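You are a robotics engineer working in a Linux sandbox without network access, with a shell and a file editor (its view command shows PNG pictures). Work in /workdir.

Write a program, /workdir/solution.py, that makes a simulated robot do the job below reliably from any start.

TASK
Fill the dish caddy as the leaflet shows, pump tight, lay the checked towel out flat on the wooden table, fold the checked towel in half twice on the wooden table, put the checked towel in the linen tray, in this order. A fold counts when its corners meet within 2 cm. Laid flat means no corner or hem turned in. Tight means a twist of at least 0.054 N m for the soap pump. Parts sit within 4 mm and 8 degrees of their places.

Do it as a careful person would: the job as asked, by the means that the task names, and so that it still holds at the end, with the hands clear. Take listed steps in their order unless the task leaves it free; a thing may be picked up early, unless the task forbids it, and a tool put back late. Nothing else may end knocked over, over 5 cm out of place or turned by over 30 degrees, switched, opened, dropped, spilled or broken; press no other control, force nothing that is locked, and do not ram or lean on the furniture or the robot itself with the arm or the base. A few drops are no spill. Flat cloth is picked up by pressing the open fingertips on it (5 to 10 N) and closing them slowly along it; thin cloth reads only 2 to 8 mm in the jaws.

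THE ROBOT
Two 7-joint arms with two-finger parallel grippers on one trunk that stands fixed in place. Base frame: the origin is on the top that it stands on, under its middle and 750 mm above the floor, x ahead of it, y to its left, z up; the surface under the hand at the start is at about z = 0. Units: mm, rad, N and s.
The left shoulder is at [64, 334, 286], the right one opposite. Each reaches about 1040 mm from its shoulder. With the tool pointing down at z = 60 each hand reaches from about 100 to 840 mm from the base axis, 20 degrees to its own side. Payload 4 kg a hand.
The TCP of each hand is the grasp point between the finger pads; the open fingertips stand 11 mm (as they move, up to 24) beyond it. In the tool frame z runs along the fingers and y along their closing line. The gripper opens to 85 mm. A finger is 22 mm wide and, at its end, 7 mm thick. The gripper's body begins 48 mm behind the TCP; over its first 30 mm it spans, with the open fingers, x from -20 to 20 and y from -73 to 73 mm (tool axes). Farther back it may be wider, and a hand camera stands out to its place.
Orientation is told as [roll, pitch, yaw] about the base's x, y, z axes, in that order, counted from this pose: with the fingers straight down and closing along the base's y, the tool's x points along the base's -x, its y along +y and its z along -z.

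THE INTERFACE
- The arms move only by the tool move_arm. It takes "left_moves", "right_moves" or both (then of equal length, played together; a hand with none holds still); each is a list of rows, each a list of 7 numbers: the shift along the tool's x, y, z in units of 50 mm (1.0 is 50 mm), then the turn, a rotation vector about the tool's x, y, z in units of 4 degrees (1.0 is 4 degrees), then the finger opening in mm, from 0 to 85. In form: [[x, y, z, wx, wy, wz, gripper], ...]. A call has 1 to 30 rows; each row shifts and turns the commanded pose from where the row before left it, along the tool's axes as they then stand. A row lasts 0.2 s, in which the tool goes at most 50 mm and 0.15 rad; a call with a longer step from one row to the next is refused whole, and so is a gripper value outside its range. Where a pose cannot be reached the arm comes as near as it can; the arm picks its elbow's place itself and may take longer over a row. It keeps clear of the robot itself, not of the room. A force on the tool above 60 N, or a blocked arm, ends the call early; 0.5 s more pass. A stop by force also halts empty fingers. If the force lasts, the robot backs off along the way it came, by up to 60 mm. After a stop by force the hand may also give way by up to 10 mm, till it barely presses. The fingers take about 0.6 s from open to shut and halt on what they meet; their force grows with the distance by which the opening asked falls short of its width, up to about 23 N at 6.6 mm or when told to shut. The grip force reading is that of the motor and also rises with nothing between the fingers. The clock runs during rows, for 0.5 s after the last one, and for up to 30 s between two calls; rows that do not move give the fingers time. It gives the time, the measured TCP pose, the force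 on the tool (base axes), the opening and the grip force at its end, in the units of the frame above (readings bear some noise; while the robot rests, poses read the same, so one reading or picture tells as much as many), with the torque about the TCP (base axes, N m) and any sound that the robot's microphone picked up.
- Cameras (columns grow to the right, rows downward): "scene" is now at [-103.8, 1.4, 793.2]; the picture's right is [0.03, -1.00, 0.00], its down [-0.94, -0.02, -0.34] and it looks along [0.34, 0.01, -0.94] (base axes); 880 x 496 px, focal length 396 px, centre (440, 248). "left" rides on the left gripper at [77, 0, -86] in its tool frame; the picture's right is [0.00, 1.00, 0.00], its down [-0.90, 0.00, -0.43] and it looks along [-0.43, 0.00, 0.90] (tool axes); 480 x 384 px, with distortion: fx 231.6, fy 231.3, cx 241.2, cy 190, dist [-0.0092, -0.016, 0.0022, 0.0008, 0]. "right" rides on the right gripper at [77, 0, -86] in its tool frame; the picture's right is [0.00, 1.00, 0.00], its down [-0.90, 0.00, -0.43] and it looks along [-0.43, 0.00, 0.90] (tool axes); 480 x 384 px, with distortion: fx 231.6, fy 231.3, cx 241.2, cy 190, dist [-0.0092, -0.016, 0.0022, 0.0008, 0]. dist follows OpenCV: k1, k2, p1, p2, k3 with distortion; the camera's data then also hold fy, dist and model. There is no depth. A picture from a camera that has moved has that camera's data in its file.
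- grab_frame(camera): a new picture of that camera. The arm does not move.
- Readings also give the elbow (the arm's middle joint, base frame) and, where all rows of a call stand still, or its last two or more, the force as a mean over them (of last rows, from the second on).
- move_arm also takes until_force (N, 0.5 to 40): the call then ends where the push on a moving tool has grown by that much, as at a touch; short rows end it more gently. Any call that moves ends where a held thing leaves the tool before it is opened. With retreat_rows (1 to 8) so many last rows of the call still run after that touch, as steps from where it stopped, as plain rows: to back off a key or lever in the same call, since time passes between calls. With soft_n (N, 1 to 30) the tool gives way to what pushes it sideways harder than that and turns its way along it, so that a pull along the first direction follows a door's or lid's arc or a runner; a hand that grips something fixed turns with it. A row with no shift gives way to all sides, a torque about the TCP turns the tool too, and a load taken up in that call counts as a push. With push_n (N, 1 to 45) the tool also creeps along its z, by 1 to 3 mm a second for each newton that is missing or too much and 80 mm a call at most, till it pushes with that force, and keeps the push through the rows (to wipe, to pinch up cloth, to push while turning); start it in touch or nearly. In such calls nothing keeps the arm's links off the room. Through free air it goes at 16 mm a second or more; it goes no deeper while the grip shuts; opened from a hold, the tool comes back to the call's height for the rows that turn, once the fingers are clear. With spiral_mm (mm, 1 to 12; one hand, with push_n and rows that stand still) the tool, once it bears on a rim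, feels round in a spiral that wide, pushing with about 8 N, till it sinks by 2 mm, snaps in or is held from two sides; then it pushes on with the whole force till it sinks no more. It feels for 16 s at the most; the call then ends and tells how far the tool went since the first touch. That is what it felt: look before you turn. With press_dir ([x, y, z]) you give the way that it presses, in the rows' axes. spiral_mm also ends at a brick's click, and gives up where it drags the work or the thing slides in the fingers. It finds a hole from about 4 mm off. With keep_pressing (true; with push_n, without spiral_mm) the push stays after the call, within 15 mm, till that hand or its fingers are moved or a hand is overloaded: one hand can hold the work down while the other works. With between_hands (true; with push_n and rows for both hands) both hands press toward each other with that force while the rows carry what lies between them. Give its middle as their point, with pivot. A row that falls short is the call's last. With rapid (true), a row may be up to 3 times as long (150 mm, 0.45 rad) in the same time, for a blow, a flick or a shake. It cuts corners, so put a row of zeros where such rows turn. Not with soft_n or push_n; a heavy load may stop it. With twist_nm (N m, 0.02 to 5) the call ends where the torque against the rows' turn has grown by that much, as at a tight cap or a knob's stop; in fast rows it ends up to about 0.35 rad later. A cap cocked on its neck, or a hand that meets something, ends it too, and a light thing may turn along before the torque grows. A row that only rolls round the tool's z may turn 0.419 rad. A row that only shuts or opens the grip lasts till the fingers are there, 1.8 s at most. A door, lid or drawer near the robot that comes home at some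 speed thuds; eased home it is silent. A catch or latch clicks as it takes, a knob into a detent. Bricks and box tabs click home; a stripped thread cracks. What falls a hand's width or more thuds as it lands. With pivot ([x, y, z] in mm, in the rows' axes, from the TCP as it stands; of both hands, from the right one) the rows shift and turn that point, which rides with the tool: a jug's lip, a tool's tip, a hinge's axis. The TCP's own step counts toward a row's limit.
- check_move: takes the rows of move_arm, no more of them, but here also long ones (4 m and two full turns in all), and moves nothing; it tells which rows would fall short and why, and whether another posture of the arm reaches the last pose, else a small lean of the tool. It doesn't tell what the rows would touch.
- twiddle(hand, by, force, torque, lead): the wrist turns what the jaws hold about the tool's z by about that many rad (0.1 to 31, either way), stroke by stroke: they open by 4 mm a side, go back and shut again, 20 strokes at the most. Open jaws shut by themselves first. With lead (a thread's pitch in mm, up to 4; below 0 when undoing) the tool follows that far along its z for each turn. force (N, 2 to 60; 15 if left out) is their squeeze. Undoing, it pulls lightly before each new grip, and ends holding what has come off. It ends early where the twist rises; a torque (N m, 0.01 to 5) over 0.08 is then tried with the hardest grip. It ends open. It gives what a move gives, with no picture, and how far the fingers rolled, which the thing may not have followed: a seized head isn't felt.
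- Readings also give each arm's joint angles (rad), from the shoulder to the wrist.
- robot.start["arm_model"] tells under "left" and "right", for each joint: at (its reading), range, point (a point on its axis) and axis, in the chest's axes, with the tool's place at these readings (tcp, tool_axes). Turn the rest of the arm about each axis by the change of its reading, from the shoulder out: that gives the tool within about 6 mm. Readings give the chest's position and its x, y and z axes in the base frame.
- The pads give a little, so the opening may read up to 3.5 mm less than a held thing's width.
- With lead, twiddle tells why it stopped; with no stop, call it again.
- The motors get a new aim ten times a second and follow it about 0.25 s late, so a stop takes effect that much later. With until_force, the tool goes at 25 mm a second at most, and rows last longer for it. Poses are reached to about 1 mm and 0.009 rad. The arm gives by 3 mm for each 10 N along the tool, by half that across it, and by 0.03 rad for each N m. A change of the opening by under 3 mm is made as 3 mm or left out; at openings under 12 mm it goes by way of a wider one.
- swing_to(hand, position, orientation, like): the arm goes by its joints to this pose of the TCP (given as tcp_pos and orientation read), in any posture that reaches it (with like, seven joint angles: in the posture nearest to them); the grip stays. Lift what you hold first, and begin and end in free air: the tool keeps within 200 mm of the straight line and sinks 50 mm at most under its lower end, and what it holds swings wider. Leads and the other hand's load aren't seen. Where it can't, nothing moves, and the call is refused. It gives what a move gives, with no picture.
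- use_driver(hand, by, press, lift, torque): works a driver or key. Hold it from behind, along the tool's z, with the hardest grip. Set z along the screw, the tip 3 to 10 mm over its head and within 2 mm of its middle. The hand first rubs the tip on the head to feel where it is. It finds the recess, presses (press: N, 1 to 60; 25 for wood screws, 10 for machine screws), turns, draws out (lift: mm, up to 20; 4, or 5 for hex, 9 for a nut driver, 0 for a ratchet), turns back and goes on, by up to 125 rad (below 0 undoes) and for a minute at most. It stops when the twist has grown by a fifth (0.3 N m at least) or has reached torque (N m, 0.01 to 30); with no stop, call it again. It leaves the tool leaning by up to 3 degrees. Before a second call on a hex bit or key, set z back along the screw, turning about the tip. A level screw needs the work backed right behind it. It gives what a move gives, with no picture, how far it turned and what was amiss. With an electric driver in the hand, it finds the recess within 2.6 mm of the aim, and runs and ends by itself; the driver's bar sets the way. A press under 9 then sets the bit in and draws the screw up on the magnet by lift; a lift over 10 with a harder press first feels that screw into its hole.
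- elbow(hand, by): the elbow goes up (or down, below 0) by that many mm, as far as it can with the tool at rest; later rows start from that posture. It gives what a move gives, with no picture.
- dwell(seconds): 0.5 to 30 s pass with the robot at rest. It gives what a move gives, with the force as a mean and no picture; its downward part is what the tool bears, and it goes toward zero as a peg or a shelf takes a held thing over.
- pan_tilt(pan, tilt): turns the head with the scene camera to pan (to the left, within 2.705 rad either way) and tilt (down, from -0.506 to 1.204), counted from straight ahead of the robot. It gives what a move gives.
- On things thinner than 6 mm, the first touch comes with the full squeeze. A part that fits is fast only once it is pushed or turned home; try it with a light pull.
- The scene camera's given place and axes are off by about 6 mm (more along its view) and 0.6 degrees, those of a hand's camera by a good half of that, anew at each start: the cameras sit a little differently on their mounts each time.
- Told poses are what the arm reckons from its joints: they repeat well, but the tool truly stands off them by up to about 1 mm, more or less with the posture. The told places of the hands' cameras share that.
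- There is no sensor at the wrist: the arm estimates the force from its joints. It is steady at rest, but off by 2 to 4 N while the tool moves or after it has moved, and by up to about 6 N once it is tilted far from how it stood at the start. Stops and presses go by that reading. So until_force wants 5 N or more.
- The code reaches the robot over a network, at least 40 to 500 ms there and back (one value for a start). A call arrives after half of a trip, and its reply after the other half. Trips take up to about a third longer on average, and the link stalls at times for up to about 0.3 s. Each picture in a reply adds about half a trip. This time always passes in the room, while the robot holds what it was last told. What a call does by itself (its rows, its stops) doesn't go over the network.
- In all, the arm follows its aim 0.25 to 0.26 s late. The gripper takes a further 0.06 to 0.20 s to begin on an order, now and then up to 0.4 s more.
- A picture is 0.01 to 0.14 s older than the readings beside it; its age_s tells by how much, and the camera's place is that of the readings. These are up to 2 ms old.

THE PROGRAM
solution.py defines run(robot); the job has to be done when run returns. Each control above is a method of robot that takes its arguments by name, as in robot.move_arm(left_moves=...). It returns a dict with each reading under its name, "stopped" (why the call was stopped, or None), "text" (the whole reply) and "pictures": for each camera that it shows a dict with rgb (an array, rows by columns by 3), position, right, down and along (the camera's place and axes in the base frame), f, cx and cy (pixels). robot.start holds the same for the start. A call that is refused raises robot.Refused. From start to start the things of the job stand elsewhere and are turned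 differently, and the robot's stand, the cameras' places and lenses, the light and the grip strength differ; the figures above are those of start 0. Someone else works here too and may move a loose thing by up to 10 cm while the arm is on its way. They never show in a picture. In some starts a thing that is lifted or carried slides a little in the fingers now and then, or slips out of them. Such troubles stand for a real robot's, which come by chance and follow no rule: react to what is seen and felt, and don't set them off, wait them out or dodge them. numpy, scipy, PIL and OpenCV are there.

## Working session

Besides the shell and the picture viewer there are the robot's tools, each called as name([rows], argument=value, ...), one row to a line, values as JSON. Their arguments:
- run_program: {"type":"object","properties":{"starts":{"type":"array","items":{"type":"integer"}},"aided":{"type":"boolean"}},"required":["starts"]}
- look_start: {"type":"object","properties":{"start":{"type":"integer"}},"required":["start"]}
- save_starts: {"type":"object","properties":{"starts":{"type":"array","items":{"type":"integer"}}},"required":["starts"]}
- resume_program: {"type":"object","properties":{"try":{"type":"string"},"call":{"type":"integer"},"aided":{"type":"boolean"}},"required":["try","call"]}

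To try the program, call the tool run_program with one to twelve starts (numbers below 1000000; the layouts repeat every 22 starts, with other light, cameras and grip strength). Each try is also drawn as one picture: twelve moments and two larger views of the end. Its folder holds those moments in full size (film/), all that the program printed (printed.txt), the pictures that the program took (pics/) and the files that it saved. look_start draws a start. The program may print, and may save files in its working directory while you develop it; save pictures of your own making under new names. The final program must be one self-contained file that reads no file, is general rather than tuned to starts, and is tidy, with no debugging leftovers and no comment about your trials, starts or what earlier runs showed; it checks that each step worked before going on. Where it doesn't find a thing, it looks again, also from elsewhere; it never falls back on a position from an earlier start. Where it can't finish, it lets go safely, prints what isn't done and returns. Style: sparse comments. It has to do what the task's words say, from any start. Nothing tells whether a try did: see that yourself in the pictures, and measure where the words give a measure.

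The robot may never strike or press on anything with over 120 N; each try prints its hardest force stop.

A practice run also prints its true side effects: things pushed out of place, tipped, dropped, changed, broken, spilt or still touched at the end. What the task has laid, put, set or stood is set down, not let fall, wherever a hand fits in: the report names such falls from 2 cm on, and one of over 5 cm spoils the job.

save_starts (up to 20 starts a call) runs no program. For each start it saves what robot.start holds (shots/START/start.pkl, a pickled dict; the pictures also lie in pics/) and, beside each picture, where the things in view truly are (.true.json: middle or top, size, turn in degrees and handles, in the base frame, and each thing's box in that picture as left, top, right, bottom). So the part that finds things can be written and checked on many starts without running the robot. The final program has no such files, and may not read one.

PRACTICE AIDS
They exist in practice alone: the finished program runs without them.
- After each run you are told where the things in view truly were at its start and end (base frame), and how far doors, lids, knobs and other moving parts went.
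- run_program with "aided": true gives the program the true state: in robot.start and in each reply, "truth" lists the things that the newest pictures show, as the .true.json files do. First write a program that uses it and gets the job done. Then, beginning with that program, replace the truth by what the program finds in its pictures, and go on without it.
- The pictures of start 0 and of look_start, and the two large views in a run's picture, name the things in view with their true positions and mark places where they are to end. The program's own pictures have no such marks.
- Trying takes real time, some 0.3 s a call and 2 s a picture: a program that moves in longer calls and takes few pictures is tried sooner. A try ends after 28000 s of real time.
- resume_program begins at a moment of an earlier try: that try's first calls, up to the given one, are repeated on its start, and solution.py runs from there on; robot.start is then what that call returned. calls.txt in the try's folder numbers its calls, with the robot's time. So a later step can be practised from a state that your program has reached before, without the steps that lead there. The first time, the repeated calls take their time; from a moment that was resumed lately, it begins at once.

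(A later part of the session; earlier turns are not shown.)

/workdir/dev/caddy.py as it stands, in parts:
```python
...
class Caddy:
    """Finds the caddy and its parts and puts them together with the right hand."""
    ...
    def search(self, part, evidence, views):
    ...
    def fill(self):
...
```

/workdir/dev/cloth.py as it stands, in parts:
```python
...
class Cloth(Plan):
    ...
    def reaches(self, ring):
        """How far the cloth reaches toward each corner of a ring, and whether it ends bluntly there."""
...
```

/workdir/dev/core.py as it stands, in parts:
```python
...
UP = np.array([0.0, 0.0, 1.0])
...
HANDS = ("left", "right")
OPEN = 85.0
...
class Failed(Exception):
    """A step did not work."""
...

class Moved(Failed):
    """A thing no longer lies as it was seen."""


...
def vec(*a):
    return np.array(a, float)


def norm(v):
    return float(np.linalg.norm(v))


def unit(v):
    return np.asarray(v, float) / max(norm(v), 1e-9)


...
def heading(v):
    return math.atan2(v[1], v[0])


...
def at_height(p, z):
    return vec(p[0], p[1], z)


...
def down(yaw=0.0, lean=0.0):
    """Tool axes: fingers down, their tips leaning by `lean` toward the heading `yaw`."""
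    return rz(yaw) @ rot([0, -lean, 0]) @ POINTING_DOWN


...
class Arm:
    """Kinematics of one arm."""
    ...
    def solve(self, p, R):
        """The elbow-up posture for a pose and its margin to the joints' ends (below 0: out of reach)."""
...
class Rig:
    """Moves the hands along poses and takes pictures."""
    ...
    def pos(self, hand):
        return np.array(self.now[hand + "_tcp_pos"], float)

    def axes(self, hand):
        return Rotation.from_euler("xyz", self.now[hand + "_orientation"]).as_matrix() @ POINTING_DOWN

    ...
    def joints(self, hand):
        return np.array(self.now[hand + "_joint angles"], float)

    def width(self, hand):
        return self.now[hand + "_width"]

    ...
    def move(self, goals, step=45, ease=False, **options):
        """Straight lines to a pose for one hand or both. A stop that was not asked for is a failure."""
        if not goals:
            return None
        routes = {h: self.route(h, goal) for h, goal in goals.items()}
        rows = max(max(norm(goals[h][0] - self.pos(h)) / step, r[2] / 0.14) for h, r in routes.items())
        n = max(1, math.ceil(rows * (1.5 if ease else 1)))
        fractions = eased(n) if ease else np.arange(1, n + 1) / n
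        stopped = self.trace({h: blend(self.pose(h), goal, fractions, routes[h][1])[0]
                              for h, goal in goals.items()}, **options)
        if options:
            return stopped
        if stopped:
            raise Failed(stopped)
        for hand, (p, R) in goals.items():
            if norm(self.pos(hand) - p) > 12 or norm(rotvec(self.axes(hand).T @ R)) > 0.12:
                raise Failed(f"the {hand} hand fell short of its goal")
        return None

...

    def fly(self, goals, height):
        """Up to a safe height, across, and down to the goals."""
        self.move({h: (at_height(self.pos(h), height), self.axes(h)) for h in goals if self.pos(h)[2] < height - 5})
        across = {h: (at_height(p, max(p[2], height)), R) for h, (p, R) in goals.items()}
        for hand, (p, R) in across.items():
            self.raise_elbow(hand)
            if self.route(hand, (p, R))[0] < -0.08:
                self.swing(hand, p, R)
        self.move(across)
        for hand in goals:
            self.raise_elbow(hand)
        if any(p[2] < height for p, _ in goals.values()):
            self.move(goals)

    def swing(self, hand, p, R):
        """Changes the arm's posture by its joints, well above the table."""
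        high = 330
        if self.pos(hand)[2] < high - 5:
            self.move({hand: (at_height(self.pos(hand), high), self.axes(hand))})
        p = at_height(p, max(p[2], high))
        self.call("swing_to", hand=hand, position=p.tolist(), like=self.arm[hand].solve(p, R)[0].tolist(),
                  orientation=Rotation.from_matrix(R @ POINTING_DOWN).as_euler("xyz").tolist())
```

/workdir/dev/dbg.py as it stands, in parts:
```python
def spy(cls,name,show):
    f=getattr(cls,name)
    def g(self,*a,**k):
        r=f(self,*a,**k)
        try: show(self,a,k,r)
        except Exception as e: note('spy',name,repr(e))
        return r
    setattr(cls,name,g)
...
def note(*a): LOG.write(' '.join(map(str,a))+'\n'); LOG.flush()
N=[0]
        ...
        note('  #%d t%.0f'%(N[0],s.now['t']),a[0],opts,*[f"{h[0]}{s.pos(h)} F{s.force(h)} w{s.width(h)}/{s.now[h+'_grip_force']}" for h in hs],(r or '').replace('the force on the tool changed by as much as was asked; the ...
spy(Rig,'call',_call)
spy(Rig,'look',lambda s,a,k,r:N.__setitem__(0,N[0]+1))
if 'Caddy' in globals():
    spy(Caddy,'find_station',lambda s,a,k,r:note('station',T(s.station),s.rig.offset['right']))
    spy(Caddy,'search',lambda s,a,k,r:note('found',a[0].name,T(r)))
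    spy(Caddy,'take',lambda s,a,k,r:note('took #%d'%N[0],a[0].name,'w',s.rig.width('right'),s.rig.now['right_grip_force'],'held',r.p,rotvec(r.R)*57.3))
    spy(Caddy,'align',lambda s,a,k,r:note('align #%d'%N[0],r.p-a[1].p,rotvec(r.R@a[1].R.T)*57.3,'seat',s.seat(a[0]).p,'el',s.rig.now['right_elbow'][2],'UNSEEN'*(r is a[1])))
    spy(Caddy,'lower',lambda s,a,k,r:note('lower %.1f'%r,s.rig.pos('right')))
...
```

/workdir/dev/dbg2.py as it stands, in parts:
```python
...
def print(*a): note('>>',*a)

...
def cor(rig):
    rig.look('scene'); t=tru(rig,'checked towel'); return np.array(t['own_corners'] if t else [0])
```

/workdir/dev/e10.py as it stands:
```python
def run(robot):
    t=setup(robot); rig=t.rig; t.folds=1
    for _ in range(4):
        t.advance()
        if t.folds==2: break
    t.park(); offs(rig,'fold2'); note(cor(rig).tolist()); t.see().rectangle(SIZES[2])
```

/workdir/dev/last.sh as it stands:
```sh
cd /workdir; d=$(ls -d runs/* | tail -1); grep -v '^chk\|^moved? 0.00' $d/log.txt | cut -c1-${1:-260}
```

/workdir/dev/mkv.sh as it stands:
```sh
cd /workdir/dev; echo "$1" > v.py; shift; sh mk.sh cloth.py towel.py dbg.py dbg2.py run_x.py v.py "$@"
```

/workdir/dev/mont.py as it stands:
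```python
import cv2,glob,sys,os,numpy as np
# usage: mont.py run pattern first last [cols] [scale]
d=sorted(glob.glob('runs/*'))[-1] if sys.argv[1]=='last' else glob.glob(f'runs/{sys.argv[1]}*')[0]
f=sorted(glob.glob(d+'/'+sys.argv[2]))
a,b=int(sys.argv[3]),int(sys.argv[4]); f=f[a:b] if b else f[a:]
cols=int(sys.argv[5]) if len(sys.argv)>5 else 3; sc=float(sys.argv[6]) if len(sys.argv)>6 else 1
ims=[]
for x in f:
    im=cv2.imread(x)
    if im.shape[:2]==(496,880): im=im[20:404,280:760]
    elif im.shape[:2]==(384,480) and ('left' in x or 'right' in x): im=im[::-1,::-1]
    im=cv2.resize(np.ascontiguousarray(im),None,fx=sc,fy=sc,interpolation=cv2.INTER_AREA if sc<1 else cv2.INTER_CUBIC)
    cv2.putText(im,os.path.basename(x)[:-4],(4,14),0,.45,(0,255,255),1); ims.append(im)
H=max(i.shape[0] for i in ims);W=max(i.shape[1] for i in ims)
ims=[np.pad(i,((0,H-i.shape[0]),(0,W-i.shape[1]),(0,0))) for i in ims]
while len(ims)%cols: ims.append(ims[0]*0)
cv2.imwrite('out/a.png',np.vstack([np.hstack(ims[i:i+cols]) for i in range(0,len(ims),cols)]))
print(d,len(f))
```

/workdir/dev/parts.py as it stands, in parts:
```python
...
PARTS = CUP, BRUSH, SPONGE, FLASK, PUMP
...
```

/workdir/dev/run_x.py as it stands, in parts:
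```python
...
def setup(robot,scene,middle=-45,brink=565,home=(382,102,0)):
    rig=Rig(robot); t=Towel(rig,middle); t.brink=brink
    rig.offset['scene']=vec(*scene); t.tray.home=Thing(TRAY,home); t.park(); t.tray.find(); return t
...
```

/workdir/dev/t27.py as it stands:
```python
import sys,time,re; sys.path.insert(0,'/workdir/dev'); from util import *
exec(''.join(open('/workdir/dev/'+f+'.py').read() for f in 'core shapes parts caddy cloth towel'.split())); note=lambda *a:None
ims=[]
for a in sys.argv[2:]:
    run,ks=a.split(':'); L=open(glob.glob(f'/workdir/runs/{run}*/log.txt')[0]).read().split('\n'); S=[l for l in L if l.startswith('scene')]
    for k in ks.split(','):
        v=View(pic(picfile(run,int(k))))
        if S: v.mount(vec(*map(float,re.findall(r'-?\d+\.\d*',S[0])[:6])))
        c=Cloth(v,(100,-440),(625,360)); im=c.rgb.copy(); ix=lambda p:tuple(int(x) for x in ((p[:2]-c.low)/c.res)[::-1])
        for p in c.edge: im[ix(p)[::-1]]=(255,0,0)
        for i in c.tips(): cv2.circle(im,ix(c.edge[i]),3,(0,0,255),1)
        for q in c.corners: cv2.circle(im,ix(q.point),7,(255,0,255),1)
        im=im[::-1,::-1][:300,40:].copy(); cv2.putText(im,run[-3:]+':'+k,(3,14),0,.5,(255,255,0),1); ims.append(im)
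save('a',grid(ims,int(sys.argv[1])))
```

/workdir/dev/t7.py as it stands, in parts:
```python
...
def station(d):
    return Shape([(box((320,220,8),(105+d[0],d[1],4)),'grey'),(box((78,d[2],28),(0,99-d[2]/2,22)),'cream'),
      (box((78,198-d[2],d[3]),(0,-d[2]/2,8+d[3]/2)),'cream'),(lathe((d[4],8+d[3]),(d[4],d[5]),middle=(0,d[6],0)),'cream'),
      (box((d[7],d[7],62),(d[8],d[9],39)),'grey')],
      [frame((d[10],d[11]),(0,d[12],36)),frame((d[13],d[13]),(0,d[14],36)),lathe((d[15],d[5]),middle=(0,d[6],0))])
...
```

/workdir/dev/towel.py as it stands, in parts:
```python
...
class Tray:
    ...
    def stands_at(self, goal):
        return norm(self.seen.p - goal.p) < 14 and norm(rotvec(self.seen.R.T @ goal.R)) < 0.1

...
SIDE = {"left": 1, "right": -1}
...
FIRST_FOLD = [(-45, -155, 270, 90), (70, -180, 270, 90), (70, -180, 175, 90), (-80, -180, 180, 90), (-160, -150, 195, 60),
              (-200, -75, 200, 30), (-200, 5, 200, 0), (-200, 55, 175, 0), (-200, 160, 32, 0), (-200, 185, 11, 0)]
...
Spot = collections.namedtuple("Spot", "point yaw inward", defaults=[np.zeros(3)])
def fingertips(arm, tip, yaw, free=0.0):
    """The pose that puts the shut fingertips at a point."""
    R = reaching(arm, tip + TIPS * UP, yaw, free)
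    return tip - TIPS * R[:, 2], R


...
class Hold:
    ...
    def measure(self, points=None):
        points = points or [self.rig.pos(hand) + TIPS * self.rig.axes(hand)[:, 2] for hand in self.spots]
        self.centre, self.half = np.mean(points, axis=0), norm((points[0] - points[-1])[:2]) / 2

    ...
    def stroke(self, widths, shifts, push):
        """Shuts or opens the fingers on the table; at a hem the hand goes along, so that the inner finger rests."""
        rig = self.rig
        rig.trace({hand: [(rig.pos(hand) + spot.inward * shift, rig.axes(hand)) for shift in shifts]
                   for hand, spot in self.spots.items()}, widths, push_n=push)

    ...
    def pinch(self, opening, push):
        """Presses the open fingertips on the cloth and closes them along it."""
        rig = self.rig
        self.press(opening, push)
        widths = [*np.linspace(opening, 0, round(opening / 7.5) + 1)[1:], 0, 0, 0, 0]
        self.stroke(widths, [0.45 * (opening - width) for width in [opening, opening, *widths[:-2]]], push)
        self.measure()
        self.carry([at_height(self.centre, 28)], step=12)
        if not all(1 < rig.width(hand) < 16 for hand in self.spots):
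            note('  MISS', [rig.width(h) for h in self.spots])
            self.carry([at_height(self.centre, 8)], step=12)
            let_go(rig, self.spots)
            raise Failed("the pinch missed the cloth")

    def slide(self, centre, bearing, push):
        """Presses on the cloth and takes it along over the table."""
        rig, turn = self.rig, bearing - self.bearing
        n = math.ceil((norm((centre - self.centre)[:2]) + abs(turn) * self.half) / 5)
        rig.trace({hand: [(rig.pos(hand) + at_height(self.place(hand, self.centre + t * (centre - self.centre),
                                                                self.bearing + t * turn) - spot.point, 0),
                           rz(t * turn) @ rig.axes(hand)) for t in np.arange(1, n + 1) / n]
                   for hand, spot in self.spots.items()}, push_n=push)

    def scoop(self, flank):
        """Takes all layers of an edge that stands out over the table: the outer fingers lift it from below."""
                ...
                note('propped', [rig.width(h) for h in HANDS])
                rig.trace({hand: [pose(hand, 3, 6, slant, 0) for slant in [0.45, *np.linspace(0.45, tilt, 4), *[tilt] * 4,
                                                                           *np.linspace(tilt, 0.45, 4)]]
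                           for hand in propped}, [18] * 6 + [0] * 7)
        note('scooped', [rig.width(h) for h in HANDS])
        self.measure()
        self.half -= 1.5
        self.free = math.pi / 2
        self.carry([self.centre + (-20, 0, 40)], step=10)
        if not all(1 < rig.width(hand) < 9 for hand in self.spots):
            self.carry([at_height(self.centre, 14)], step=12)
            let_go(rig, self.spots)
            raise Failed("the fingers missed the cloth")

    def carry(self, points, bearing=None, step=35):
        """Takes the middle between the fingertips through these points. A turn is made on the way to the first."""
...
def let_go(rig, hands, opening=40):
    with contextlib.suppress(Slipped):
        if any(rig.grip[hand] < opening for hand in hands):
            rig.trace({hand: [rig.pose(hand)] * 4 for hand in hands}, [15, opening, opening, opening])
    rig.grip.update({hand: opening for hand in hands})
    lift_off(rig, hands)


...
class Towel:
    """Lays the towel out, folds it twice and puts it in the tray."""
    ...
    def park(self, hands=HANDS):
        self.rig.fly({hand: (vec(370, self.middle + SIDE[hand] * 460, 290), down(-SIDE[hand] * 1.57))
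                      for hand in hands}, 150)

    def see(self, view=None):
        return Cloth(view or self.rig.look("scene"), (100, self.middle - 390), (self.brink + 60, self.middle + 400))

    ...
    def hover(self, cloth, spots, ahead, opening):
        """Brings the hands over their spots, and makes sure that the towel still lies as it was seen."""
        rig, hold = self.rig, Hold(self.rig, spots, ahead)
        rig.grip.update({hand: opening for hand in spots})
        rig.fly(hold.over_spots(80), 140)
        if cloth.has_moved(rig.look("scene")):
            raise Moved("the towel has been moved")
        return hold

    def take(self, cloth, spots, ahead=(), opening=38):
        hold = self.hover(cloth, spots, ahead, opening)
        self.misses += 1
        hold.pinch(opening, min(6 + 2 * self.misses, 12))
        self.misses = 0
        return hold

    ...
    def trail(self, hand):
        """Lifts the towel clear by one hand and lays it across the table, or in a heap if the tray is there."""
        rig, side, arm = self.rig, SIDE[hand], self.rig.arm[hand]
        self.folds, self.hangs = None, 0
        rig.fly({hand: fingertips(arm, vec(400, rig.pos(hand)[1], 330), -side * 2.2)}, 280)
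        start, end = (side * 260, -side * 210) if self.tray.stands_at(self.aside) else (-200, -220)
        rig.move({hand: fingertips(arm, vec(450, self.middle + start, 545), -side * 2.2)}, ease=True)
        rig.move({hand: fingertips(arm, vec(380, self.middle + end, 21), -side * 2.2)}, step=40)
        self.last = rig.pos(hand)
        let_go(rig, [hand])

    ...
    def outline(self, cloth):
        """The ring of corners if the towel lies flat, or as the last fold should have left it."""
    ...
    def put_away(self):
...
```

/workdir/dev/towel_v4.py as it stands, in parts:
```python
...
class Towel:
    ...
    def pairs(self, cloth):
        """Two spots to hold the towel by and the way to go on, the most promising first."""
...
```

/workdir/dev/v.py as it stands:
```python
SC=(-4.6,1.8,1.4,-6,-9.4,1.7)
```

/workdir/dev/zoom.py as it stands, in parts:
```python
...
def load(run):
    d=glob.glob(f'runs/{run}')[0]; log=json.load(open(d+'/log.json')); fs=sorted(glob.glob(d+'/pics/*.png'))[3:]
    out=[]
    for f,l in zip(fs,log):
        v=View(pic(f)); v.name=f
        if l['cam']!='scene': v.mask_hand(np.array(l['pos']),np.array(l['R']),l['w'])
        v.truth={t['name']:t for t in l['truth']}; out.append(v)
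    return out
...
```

View /workdir/out/a.png

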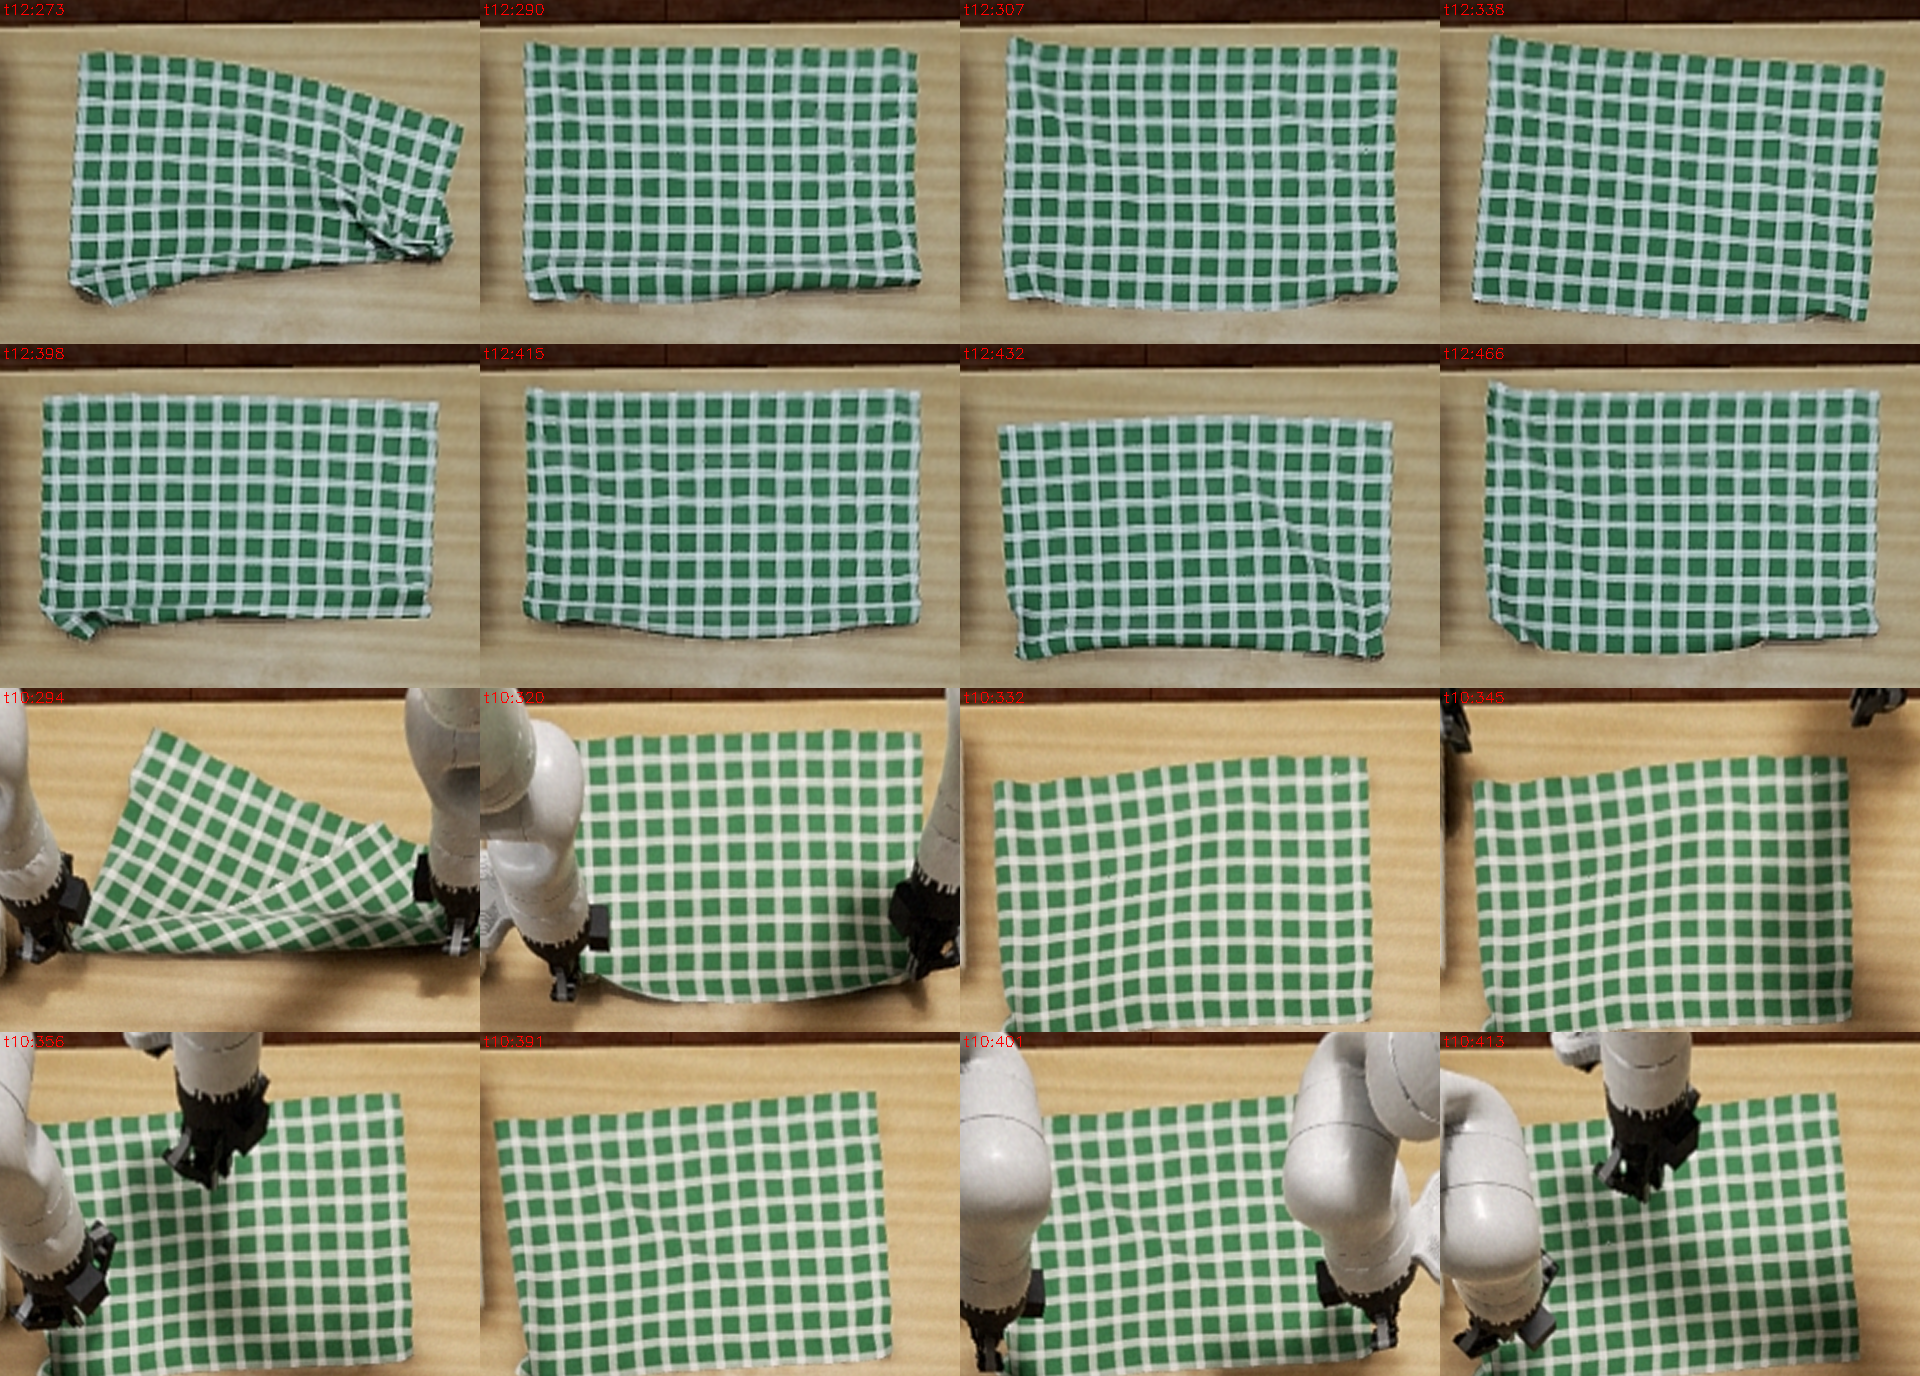

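```bash
cd /workdir/dev; cp towel.py towel_v6.py; cat util.py; python3 - <<'E'
import pickle,numpy as np
exec(open('/workdir/dev/core.py').read())
s=pickle.load(open('/workdir/shots/0/start.pkl','rb'))
np.set_printoptions(precision=2,suppress=True)
for h,sg in (('left',1),('right',-1)):
    a=Arm(s['arm_model'][h],np.array(s['chest position']))
    print(a.limit.T)
    for p in ((370,-45+sg*460,290),(450,-45+sg*460,290),(480,-45+sg*480,290),(250,sg*200,24),(250,sg*170,140),(200,sg*140,30)):
        print(h,p,*a.solve(vec(*p),down(-sg*1.57)))
E
```

```text
import sys,pickle,json,glob,os; sys.path.insert(0,'/workdir/dev')
import numpy as np, cv2
def pic(path):
    d=json.load(open(path[:-4]+'.json')); d['rgb']=cv2.imread(path)[:,:,::-1].copy(); return d
def save(name,im): cv2.imwrite('/workdir/out/'+name+'.png',np.ascontiguousarray(im[:,:,::-1]) if im.ndim==3 else im)
def grid(ims,cols):
    H=max(i.shape[0] for i in ims);W=max(i.shape[1] for i in ims)
    ims=[np.pad(i,((0,H-i.shape[0]),(0,W-i.shape[1]),(0,0))) for i in ims]
    while len(ims)%cols: ims.append(ims[0]*0)
    return np.vstack([np.hstack(ims[i:i+cols]) for i in range(0,len(ims),cols)])
def picfile(run,k):
    d=glob.glob('/workdir/runs/'+run+'*')[0]
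    F=[f for f in sorted(glob.glob(d+'/pics/*.png'),key=lambda f:int(os.path.basename(f).split('_')[0])) if not os.path.basename(f).startswith('000')]
    G=[int(l.split()[0]) for l in open(d+'/calls.txt') if 'grab_frame' in l]; G=G[len(G)-len(F):]
    return F[int(np.argmin(np.abs(np.array(G)-k-0.6)))] if k>=0 else F[k]
[[-3.05 -2.2  -3.05  0.03 -3.05 -2.04 -3.05]
 [ 3.05  2.2   3.05  2.53  3.05  2.04  3.05]]
left (370, 415, 290) [-0.28  0.06 -0.01  1.85  0.    1.23 -1.3 ] 0.676108082967307
left (450, 415, 290) [-0.22  0.24 -0.    1.64  0.    1.26 -1.35] 0.7789801868611033
left (480, 435, 290) [-0.25  0.32  0.    1.53 -0.    1.29 -1.32] 0.7495934473710708
left (250, 200, 24) [ 0.59  0.54 -0.    2.56  0.01  0.05 -2.18] -0.02593653260537021
left (250, 170, 140) [ 0.68  0.15 -0.01  2.36  0.    0.64 -2.27] 0.17300464893490197
left (200, 140, 30) [ 0.93  0.51 -0.    2.53  0.01  0.09 -2.51] -0.0036651442159474357
[[-3.05 -2.2  -3.05  0.03 -3.05 -2.04 -3.05]
 [ 3.05  2.2   3.05  2.53  3.05  2.04  3.05]]
right (370, -505, 290) [-0.52  0.14 -0.01  1.76  0.    1.24 -1.05] 0.7661026193386355
right (450, -505, 290) [-0.43  0.3  -0.    1.55  0.    1.29 -1.15] 0.7551451953008375
right (480, -525, 290) [-0.44  0.39  0.    1.43 -0.    1.33 -1.13] 0.716851854126924
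right (250, -200, 24) [ 0.59  0.54 -0.    2.56  0.01  0.05 -2.18] -0.02636071153387043
right (250, -170, 140) [ 0.68  0.15 -0.01  2.36  0.    0.64 -2.27] 0.1725946343794389
right (200, -140, 30) [ 0.93  0.51 -0.    2.53  0.01  0.09 -2.51] -0.004023367285175716
```

```bash
cd /workdir; grep -h "SHORT" runs/099_start6/log.txt | cut -c1-520; grep -h -A3 "^scooped\|^propped" runs/099_start{2,4,6,9}/log.txt | grep "scooped\|propped" | cut -c1-80 | tr '\n' ' '; sed -n '/def fold_once/,/def far_side/p' dev/towel_v5.py
```

```text
  SHORT #372 l goal[219.9 174.5  97. ] at[219.2 174.8  96.8] dR0.00 q[ 1.4  0.3  0.6  2.5 -0.2  0.5 -2.1] r goal[ 123.9 -296.3  120.1] at[ 125.6 -296.4   95.3] dR0.01 q[ 0.7  1.5  1.8  2.5 -0.6  1.7  0.2] ["right hand out of reach, approached as far as the arm can: row 3 (row 3: the arm would meet the robot's body; short by 20.0 mm and 0.0 rad)", "left joints allow a turn about the tool's z of: [6.283, -2.094]", "right joints allow a turn about the tool's z of: [3.665, -6.283]"]
  SHORT #376 l goal[370.  415.5 290. ] at[370.4 416.  290.2] dR0.00 q[ 1.6 -0.2  1.6  1.9  0.3  1.3 -1.6] r goal[ 370.  -504.5  290. ] at[ 364.7 -504.5  301.4] dR0.01 q[ 0.5  0.8  2.   1.8 -0.8  1.7 -0. ] ["left joints allow a turn about the tool's z of: [5.585, -1.745]", "right joints allow a turn about the tool's z of: [3.316, -3.84]"]
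scooped [2.7, 3.3] propped [12.9, 7.2] scooped [5.7, 7.2] scooped [2.3, 2.7] propped [10.5, 10.1] scooped [3.1, 4.0] scooped [3.2, 4.0] propped [5.2, 13.7] propped [5.2, 14.0] scooped [5.2, 14.0] scooped [3.2, 4.0] scooped [2.9, 3.2] propped [12.1, 6.5] scooped [3.6, 6.5]     def fold_once(self, cloth, ring):
        """Lifts the cloth by the middle of its long hems, so that its halves hang together, and lays it down."""
        near, far = sorted(((ring[0] + ring[1]) / 2, (ring[2] + ring[3]) / 2), key=lambda p: p[0])
        way, drop, x = unit(far - near), LENGTH / 2 - 16, self.brink - 190
        spots = {"left": Spot(far - 20 * way, heading(way)), "right": Spot(near + 20 * way, heading(way))}
        hold = self.take(cloth, spots, [(vec(x, y, 0), 0.0) for y in (175, -115)])
        self.folds = 1
        hold.half += 1
        hold.carry([at_height(hold.centre, drop + 40)], step=25)
        hold.carry([vec(x, 175, drop + 40)], 0.0, step=20)
        hold.carry([vec(x, y, z) for y, z in ((175, drop + 8), (125, drop - 14), (-85, 32), (-115, 11))], step=15)
        let_go(self.rig, HANDS)

    def far_side(self, ring, pick=max):
```

```bash
cd /workdir; python3 - <<'E'
s=open('dev/t30.py').read()
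s=s.replace("""k=int(re.match(r'see #(\\d+)',l)[1])""","""T=float(re.match(r'see #\\d+ t(\\d+)',l)[1]); k=min((x.split() for x in open(d+'/calls.txt') if 'grab' in x),key=lambda x:abs(float(x[1])-T)); k=int(k[0])""")
open('dev/t30.py','w').write(s)
s=open('dev/dbg.py').read()
s=s.replace("""spy(Rig,'call',_call)""","""spy(Rig,'call',_call)
_c=Rig.call
def _cc(s,*a,**k):
    try: return _c(s,*a,**k)
    except Failed as e:
        N[0]+=1; note('  #%d'%N[0],'STOP',str(e)[:40],[s.width(h) for h in HANDS]); raise
Rig.call=_cc""")
open('dev/dbg.py','w').write(s)
E
python3 dev/t30.py 099
```

```text
16 233
```

View /workdir/out/a.png

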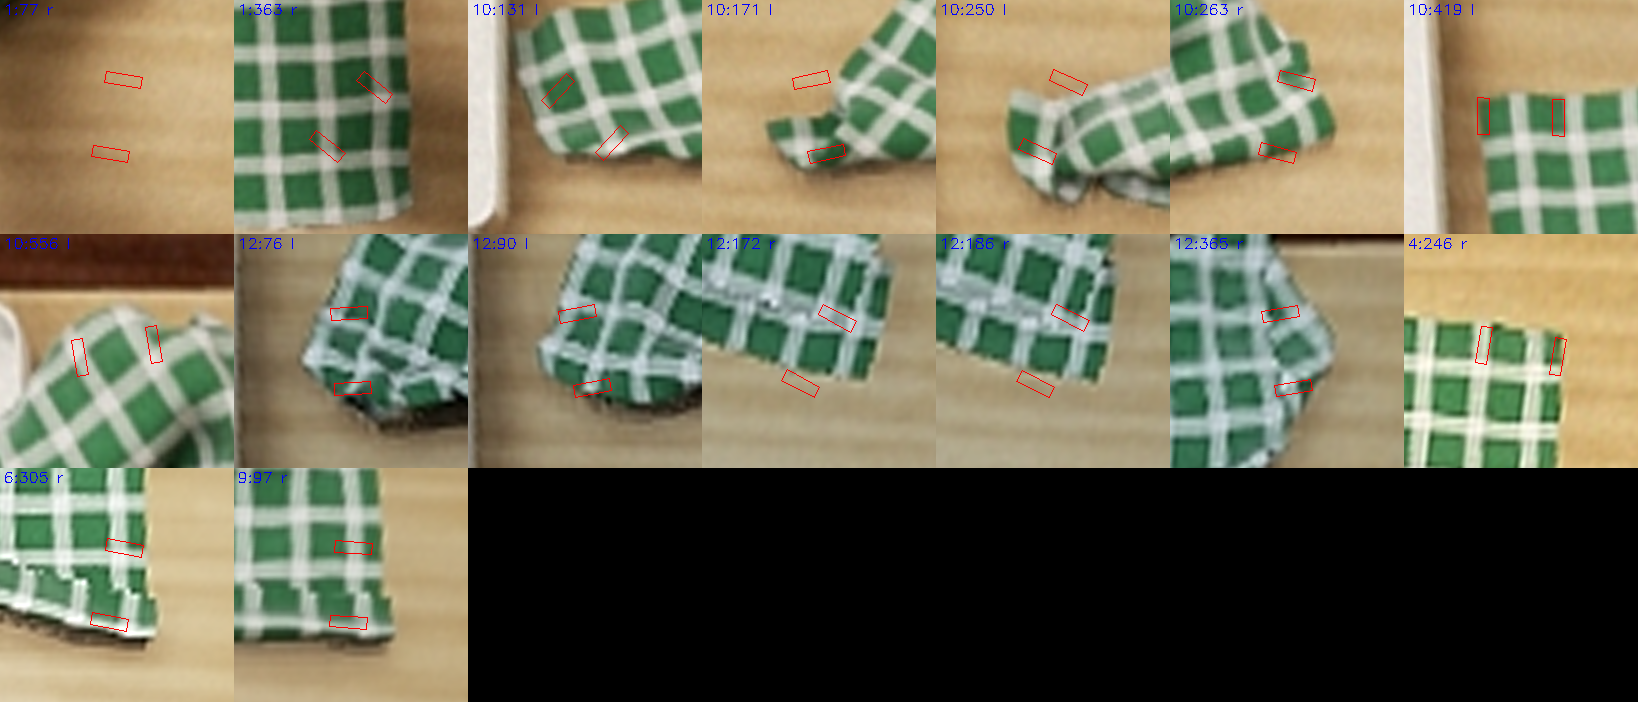

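```bash
cd /workdir; python3 dev/t27.py 3 099_start1:77,91 099_start9:203
```

```text
(no output)
```

View /workdir/out/a.png

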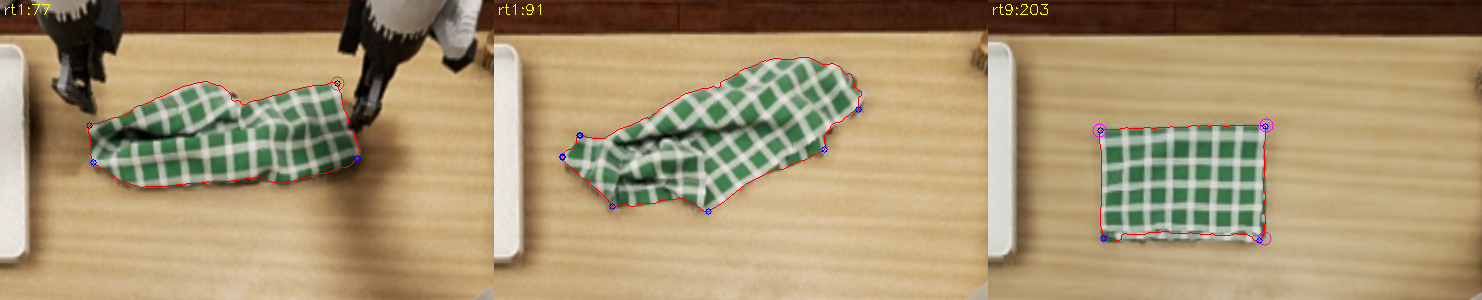

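```bash
cd /workdir/dev; sed -i "s|d=glob.glob('/workdir/runs/'+run+'\*')\[0\]|d=sorted(glob.glob('/workdir/runs/'+run+'*'))[0]|" util.py; sed -i "s|glob.glob(f'/workdir/runs/{run}\*/log.txt')\[0\]|sorted(glob.glob(f'/workdir/runs/{run}*'))[0]+'/log.txt'|" t27.py; sed -i "s|glob.glob(f'runs/{sys.argv\[1\]}\*')\[0\]|sorted(glob.glob(f'runs/{sys.argv[1]}*'))[0]|" mont.py
python3 - <<'E'
def sub(f,*pairs):
    s=open(f).read()
    for a,b in zip(pairs[::2],pairs[1::2]):
        assert s.count(a)==1,(f,a,s.count(a))
        s=s.replace(a,b)
    open(f,'w').write(s)
open('ed.py','w').write('''def sub(f,*pairs):
    s=open(f).read()
    for a,b in zip(pairs[::2],pairs[1::2]):
        assert s.count(a)==1,(f,a,s.count(a))
        s=s.replace(a,b)
    open(f,'w').write(s)
''')
sub('core.py','''class Moved(Failed):
    """A thing no longer lies as it was seen."""
''','''class Short(Failed):
    """A hand did not get where it was sent."""
''',
'raise Failed(f"the {hand} hand fell short of its goal")','raise Short(f"the {hand} hand fell short of its goal")',
'''        if self.pos(hand)[2] < high - 5:
            self.move({hand: (at_height(self.pos(hand), high), self.axes(hand))})
        p = at''','''        for _ in range(4):
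            if self.pos(hand)[2] < high - 15:
                with contextlib.suppress(Short):
                    self.move({hand: (at_height(self.pos(hand), high), self.axes(hand))})
        if self.pos(hand)[2] < 130:
            raise Short(f"the {hand} hand cannot rise")
        p = at''',
'''    def fly(self, goals, height):''','''    def is_twisted(self, hand):
        """Whether the upper arm has drifted round, toward the end of its joints."""
        q = self.joints(hand)
        return abs(q[2]) > 0.9 or q[1] < -0.15

    def fly(self, goals, height):''')
sub('towel.py','raise Moved("the towel has','raise Failed("the towel has',
'''        self.stroke(widths, [0.45 * (opening - width) for width in [opening, opening, *widths[:-2]]], push)
        self.measure()
        self.carry([at_height(self.centre, 28)], step=12)
        if not all(1 < rig.width(hand) < 16 for hand in self.spots):
            note('  MISS', [rig.width(h) for h in self.spots])
            self.carry([at_height(self.centre, 8)], step=12)
            let_go(rig, self.spots)
            raise Failed("the pinch missed the cloth")
''','''        try:
            self.stroke(widths, [0.45 * (opening - width) for width in [opening, opening, *widths[:-2]]], push)
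        except Slipped:
            self.stroke([8, 4, 0, 0, 0, 0], [0] * 6, push)
        self.measure()
        self.try_lift(at_height(self.centre, 28), 16)

    def try_lift(self, point, widest):
        """Lifts a little, and puts the cloth back unless all the fingers hold it."""
        rig, start = self.rig, self.centre
        with contextlib.suppress(Slipped):
            self.carry([point], step=11)
        if not all(1 < rig.width(hand) < widest for hand in self.spots):
            note('  MISS', [rig.width(h) for h in self.spots])
            with contextlib.suppress(Slipped):
                self.carry([start + 6 * UP], step=12)
            let_go(rig, self.spots)
            raise Failed("the fingers missed the cloth")
''',
'''        self.carry([self.centre + (-20, 0, 40)], step=10)
        if not all(1 < rig.width(hand) < 9 for hand in self.spots):
            self.carry([at_height(self.centre, 14)], step=12)
            let_go(rig, self.spots)
            raise Failed("the fingers missed the cloth")
''','''        self.try_lift(self.centre + (-20, 0, 40), 9)
''',
'''        self.rig.fly({hand: (vec(370, self.middle + SIDE[hand] * 460, 290), down(-SIDE[hand] * 1.57))
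                      for hand in hands}, 150)
''','''        goals = {hand: (vec(460, self.middle + SIDE[hand] * 470, 290), down(-SIDE[hand] * 1.57)) for hand in hands}
        with contextlib.suppress(Short):
            self.rig.fly(goals, 150)
        for hand, (p, R) in goals.items():
            if self.rig.is_twisted(hand) or norm(self.rig.pos(hand) - p) > 50:
                self.rig.swing(hand, p, R)
''',
'''        start, end = (side * 260, -side * 210) if self.tray.stands_at(self.aside) else (-200, -220)
        rig.move({hand: fingertips(arm, vec(450, self.middle + start, 545), -side * 2.2)}, ease=True)
        rig.move({hand: fingertips(arm, vec(380, self.middle + end, 21), -side * 2.2)}, step=40)
''','''        start, end = {"left": (200, -240), "right": (-250, 195)}[hand] if self.tray.stands_at(self.aside) else (-200, -220)
        rig.move({hand: fingertips(arm, vec(460, self.middle + start, 545), -side * 2.2)}, ease=True)
        rig.move({hand: fingertips(arm, vec(310, self.middle + end, 21), -side * 2.2)}, step=40)
''')
E
cat > main.py <<'E'


# ---------------------------------------------------------------- the job

def run(robot):
    rig = Rig(robot)
    caddy, towel = Caddy(rig), None
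    try:
        rig.fly({"left": (vec(420, 330, 300), down(-1.57))}, 300)
        caddy.fill()
        towel = Towel(rig, caddy.station.p[1] + 515)
        towel.put_away()
        print("The caddy is filled, and the towel lies folded in the linen tray.")
    except Failed as why:
        print(f"Stopped: {why}.")
        left = [f"the {part.name} in its place" for part in PARTS if part.name not in caddy.done]
        print("Not done:", ", ".join(left + (towel.undone() if towel else list(STAGES))))
        with contextlib.suppress(Failed):
            let_go(rig, HANDS, OPEN)
E
cat > e18.py <<'E'
def run(robot):
    t=setup(robot,SC); rig=t.rig; cloth=t.see(); ring=t.outline(cloth); self=t
    tips, along = cloth.reaches(ring)[0], unit(ring[0] - ring[1])
    near, far = sorted((ring[hem].mean(0) + along * (along @ (tips - ring)[hem].mean(0)) for hem in ([0, 1], [2, 3])), key=lambda p: p[0])
    way, origin = unit(far - near), vec(self.brink, self.middle, 0)
    spots = {"left": Spot(far - 20 * way, heading(way)), "right": Spot(near + 20 * way, heading(way))}
    hold = self.take(cloth, spots, [(origin + place, math.radians(bearing)) for *place, bearing in FIRST_FOLD])
    hold.half += 1
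    def show(tag):
        c=cor(rig)
        if c.ndim<2: return note(tag,'?')
        c=c[np.argsort(c[:,0])]; note(tag,[sorted(p,key=lambda q:q[2]) for p in (c[:2].round().astype(int).tolist(),c[2:].round().astype(int).tolist())])
    A=FIRST_FOLD[:4]; E=FIRST_FOLD[-3:]
    V={'now':FIRST_FOLD,
       'high':A+[(-160,-150,205,60),(-200,-75,215,30),(-200,5,220,0)]+E,
       'over':A+[(-160,-150,195,60),(-200,-95,200,30),(-200,-55,200,0),(-195,-25,200,-20),(-200,20,200,0)]+E,
       'lift':A+[(-160,-150,195,60),(-200,-75,200,30),(-200,-25,200,0),(-200,-10,232,0),(-200,20,215,0)]+E,
       'zig':A+[(-160,-150,195,60),(-230,-95,200,30),(-240,-55,200,0),(-180,-10,200,0),(-200,25,200,0)]+E,
       'early':A+[(-150,-190,195,60),(-200,-160,200,30),(-200,-110,200,0),(-200,5,200,0)]+E}
    for name in ORDER:
        hold.carry([at_height(hold.centre, 270)], step=25)
        for bearing, stops in itertools.groupby(V[name], key=lambda stop: stop[3]):
            hold.carry([origin + stop[:3] for stop in stops], math.radians(bearing), step=18)
        show(name)
    let_go(rig,HANDS); t.park(); t.see()
E
sh mkv.sh "SC=(-4.6,1.8,1.4,-6,-9.4,1.7); ORDER='now high over lift zig early now lift high'.split()" e18.py; grep -h '^scene' ../runs/099_start{7,2,1,9}/log.txt; sed -n 120,126p ../runs/099_start7/calls.txt
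```

```text
scene [-4.5  1.9  1.1 -6.1 -9.3  1.7] right [ 0.8 -1.2  4.2  4.  -6.5 -9.4]
scene [ 1.3  1.   8.1 -4.   6.5 -0.1] right [-0.4  1.8  0.5 -1.6 -2.4 -0.8]
scene [ 0.6  1.2 -1.1 -4.9  1.7  2.1] right [ 1.5 -0.6 -8.8  4.  -4.1 -2.2]
scene [ 1.8  1.1  2.6 -3.3  4.2 -2.5] right [-1.1  0.3 -2.1  5.9 -4.6 -6.6]
120 243.4 s move_arm
121 244.9 s move_arm
122 246.7 s move_arm
123 249.1 s move_arm
124 249.3 s grab_frame
125 253.6 s move_arm
126 255.2 s move_arm
```

resume_program(try="099_start7", call=124, aided=true)

```text
start 7: the program ran to its end; ended at 540 s after 85 calls; force stops 0; side effects: towel tray was pushed out of place; picture: runs/100_start7/film.png
truly, at the start (base frame, mm): drip cup middle [481.0, -604.0, 23.0], turned 128.0 degrees; palm brush middle [471.0, -479.0, 41.0], turned 126.0 degrees; dish sponge middle [387.0, -635.0, 34.0], turned 90.0 degrees; soap flask middle [395.0, -549.0, 57.0], turned 123.0 degrees; soap pump middle [361.0, -460.0, 28.0], turned 107.0 degrees; checked towel middle [275.0, -228.0, 19.0], its own corners [[319.0, -322.0, 1.0], [369.0, -229.0, 22.0], [141.0, -181.0, 1.0], [156.0, -148.0, 20.0]], 22% lying open; wooden table top [165.0, -230.0, 0.0], turned -90.0 degrees; towel tray top [317.0, 117.0, 4.0], turned 115.0 degrees; caddy board middle [365.0, -560.0, 35.0], turned 90.0 degrees; dish caddy middle [260.0, -560.0, 22.0], turned 90.0 degrees; linen tray middle [317.0, 117.0, 14.0], turned 115.0 degrees
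truly, at the end (base frame, mm): drip cup middle [481.0, -604.0, 23.0], turned 128.0 degrees; palm brush middle [471.0, -479.0, 41.0], turned 126.0 degrees; dish sponge middle [387.0, -635.0, 34.0], turned 90.0 degrees; soap flask middle [395.0, -549.0, 57.0], turned 123.0 degrees; soap pump middle [361.0, -460.0, 28.0], turned 107.0 degrees; checked towel middle [366.0, 29.0, 2.0], its own corners [[197.0, -87.0, 6.0], [531.0, -90.0, 1.0], [537.0, -91.0, 4.0], [200.0, -92.0, 7.0]], 53% lying open; wooden table top [165.0, -230.0, 0.0], turned -90.0 degrees; towel tray top [386.0, 372.0, 4.0], turned 90.0 degrees; linen tray middle [386.0, 372.0, 14.0], turned 90.0 degrees; caddy board middle [365.0, -560.0, 35.0], turned 90.0 degrees; dish caddy middle [260.0, -560.0, 22.0], turned 90.0 degrees
```

```bash
cd /workdir; sh dev/last.sh
```

```text
see #4 t253 a1.02 [[213, -302], [547, -290], [528, 197], [199, 192]] TRUE [[199, 192, 1], [530, 200, 1], [546, -295, 3], [212, -305, 1]] 1.0 9.0
rect (492.0, 328.0) [-1.6  5.6 -3.   3.2] stray 2.8
slack [-3.7 -7.2  0.6  0.4] [False False False False]
pinch #11 l[517. -46.] y182 w2.4/21.9 r[225. -54.] y182 w2.4/21.2
now [[[198, -91, 6], [202, -95, 6]], [[533, -89, 1], [539, -89, 4]]]
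high [[[198, -88, 6], [202, -92, 7]], [[532, -88, 1], [537, -88, 4]]]
over [[[196, -88, 6], [200, -92, 6]], [[531, -91, 1], [536, -91, 4]]]
lift [[[196, -77, 6], [201, -85, 6]], [[531, -82, 1], [535, -86, 4]]]
zig [[[196, -88, 6], [200, -91, 6]], [[531, -91, 1], [537, -91, 4]]]
early [[[197, -89, 6], [202, -92, 6]], [[533, -91, 1], [538, -91, 4]]]
now [[[195, -87, 6], [200, -90, 6]], [[531, -91, 1], [537, -91, 4]]]
lift [[[197, -75, 7], [200, -82, 8]], [[531, -80, 1], [535, -84, 4]]]
high [[[197, -87, 6], [200, -92, 7]], [[531, -90, 1], [537, -91, 4]]]
  #84 t540 swing_to {'hand': 'right'} r[ 460.5 -515.   329.8] F[ 0.  -0.1 -0.1] w40.5/0.0 
see #85 t540 a0.52 [[200, -90], [538, -86], [534, 158], [203, 157]] TRUE [[197, -87, 6], [531, -90, 1], [537, -91, 4], [200, -92, 7]] 0.53 12.0 GAPS [6, 7]
```

```bash
cd /workdir; cat > dev/t31.py <<'E'
# first fold: aim error along the hems against the offsets of the layers
import sys,glob,re,numpy as np
np.set_printoptions(precision=1,suppress=True)
for d in sorted(sum([glob.glob(f'/workdir/runs/{r}*') for r in sys.argv[1:]],[])):
    st=0
    for l in open(d+'/log.txt'):
        m=re.search(r'TRUE (\[\[.*?\]\])',l)
        if m:
            C=np.array(eval(m[1]),float)
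            if st==2:
                if np.linalg.norm(C[i[0][0]]-C[i[0][1]])<60:
                    o=[C[b]-C[a] for a,b in i]; print(d.split('/')[-1],'aim near,far',np.array(E),'-y half minus +y half: near',o[0],'far',o[1],'shear %.0f'%sh,Y)
                st=0
        if l.startswith('>> fold_once'): st=1; F=C
        if l.startswith('pinch') and st==1:
            H=re.findall(r'\[ *(-?\d+)\. +(-?\d+)\.\]',l); far,near=[np.array(h,float) for h in H]; Y=re.findall(r'y(-?\d+) w([\d.]+)',l)
            o=np.argsort(F[:,0]); i=[sorted(p,key=lambda k:-F[k,1]) for p in (o[:2],o[2:])]
            M=[F[p,:2].mean(0) for p in i]; u=(F[i[0][0]]-F[i[0][1]]+F[i[1][0]]-F[i[1][1]])[:2]; u/=np.linalg.norm(u); sh=(M[1]-M[0])@u
            E=[(near-(M[0]+(M[1]-M[0])*20/330))@u,(far-(M[1]+(M[0]-M[1])*20/330))@u]; st=2
E
python3 dev/t31.py 099 08 09[0-8]
```

```text
085_start11 aim near,far [-0.   1.5] -y half minus +y half: near [ 1. -5.  0.] far [ 4. -7. -8.] shear -1 [('181', '2.5'), ('1', '2.5')]
085_start19 aim near,far [ 1.8 -0.8] -y half minus +y half: near [ -1.  -1. -10.] far [  5.  -5. -10.] shear 2 [('180', '2.3'), ('0', '2.3')]
085_start3 aim near,far [2.9 1.1] -y half minus +y half: near [-20.   1. -16.] far [-5. -6. -2.] shear 11 [('184', '2.4'), ('4', '2.4')]
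089_start0 aim near,far [-3.   0.5] -y half minus +y half: near [-7. -8. -2.] far [-2. -8. -2.] shear 5 [('182', '2.4'), ('2', '2.4')]
089_start21 aim near,far [ 1.2 -0.6] -y half minus +y half: near [-1. -6. -1.] far [ 5. -6. -5.] shear -0 [('181', '2.4'), ('1', '2.4')]
089_start3 aim near,far [-1.3 -4.6] -y half minus +y half: near [ 5. -6. -1.] far [  3. -12.   0.] shear 1 [('180', '2.4'), ('0', '2.4')]
089_start5 aim near,far [-1.7 -3.2] -y half minus +y half: near [-1. -6. -1.] far [ 3. -5. -4.] shear -0 [('180', '2.3'), ('0', '2.3')]
089_start8 aim near,far [1.8 1.8] -y half minus +y half: near [ 0. -4.  0.] far [ 1. -7. -2.] shear -1 [('179', '2.4'), ('-1', '2.4')]
096_start7 aim near,far [5.4 9. ] -y half minus +y half: near [ 49. -28.  -4.] far [  9.   1. -17.] shear -14 [('174', '2.4'), ('-6', '1.9')]
099_start1 aim near,far [ 0.6 -1.9] -y half minus +y half: near [10.  0.  8.] far [7. 6. 0.] shear -3 [('177', '2.4'), ('177', '2.4')]
099_start1 aim near,far [ 0.4 -2.9] -y half minus +y half: near [8. 0. 2.] far [8. 5. 0.] shear -4 [('178', '2.4'), ('178', '2.4')]
099_start1 aim near,far [-1. -2.] -y half minus +y half: near [15.  0.  0.] far [10.  4.  2.] shear -5 [('180', '2.4'), ('180', '2.4')]
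099_start2 aim near,far [-0.7 -1. ] -y half minus +y half: near [ 6.  2. 10.] far [-2. -4.  0.] shear -2 [('181', '2.4'), ('181', '2.4')]
099_start4 aim near,far [1.6 0.8] -y half minus +y half: near [ 4.  1. 10.] far [-2. -3.  4.] shear 2 [('179', '2.3'), ('179', '2.3')]
099_start6 aim near,far [ 0.2 -0.8] -y half minus +y half: near [-2. -2.  3.] far [  1. -17.   2.] shear -11 [('178', '2.0'), ('178', '2.3')]
099_start6 aim near,far [ 1.7 -0. ] -y half minus +y half: near [-1. -2.  6.] far [-8. -1.  2.] shear 5 [('175', '2.3'), ('175', '2.3')]
099_start7 aim near,far [1.  3.1] -y half minus +y half: near [ 5. -4.  0.] far [6. 0. 2.] shear -1 [('182', '2.4'), ('182', '2.4')]
099_start9 aim near,far [ 1.6 -2.1] -y half minus +y half: near [ 1. -2.  1.] far [3. 3. 1.] shear 1 [('179', '2.3'), ('179', '2.3')]
099_start9 aim near,far [ 1.  -0.5] -y half minus +y half: near [10.  1.  1.] far [5. 3. 0.] shear -2 [('179', '2.3'), ('179', '2.3')]
```

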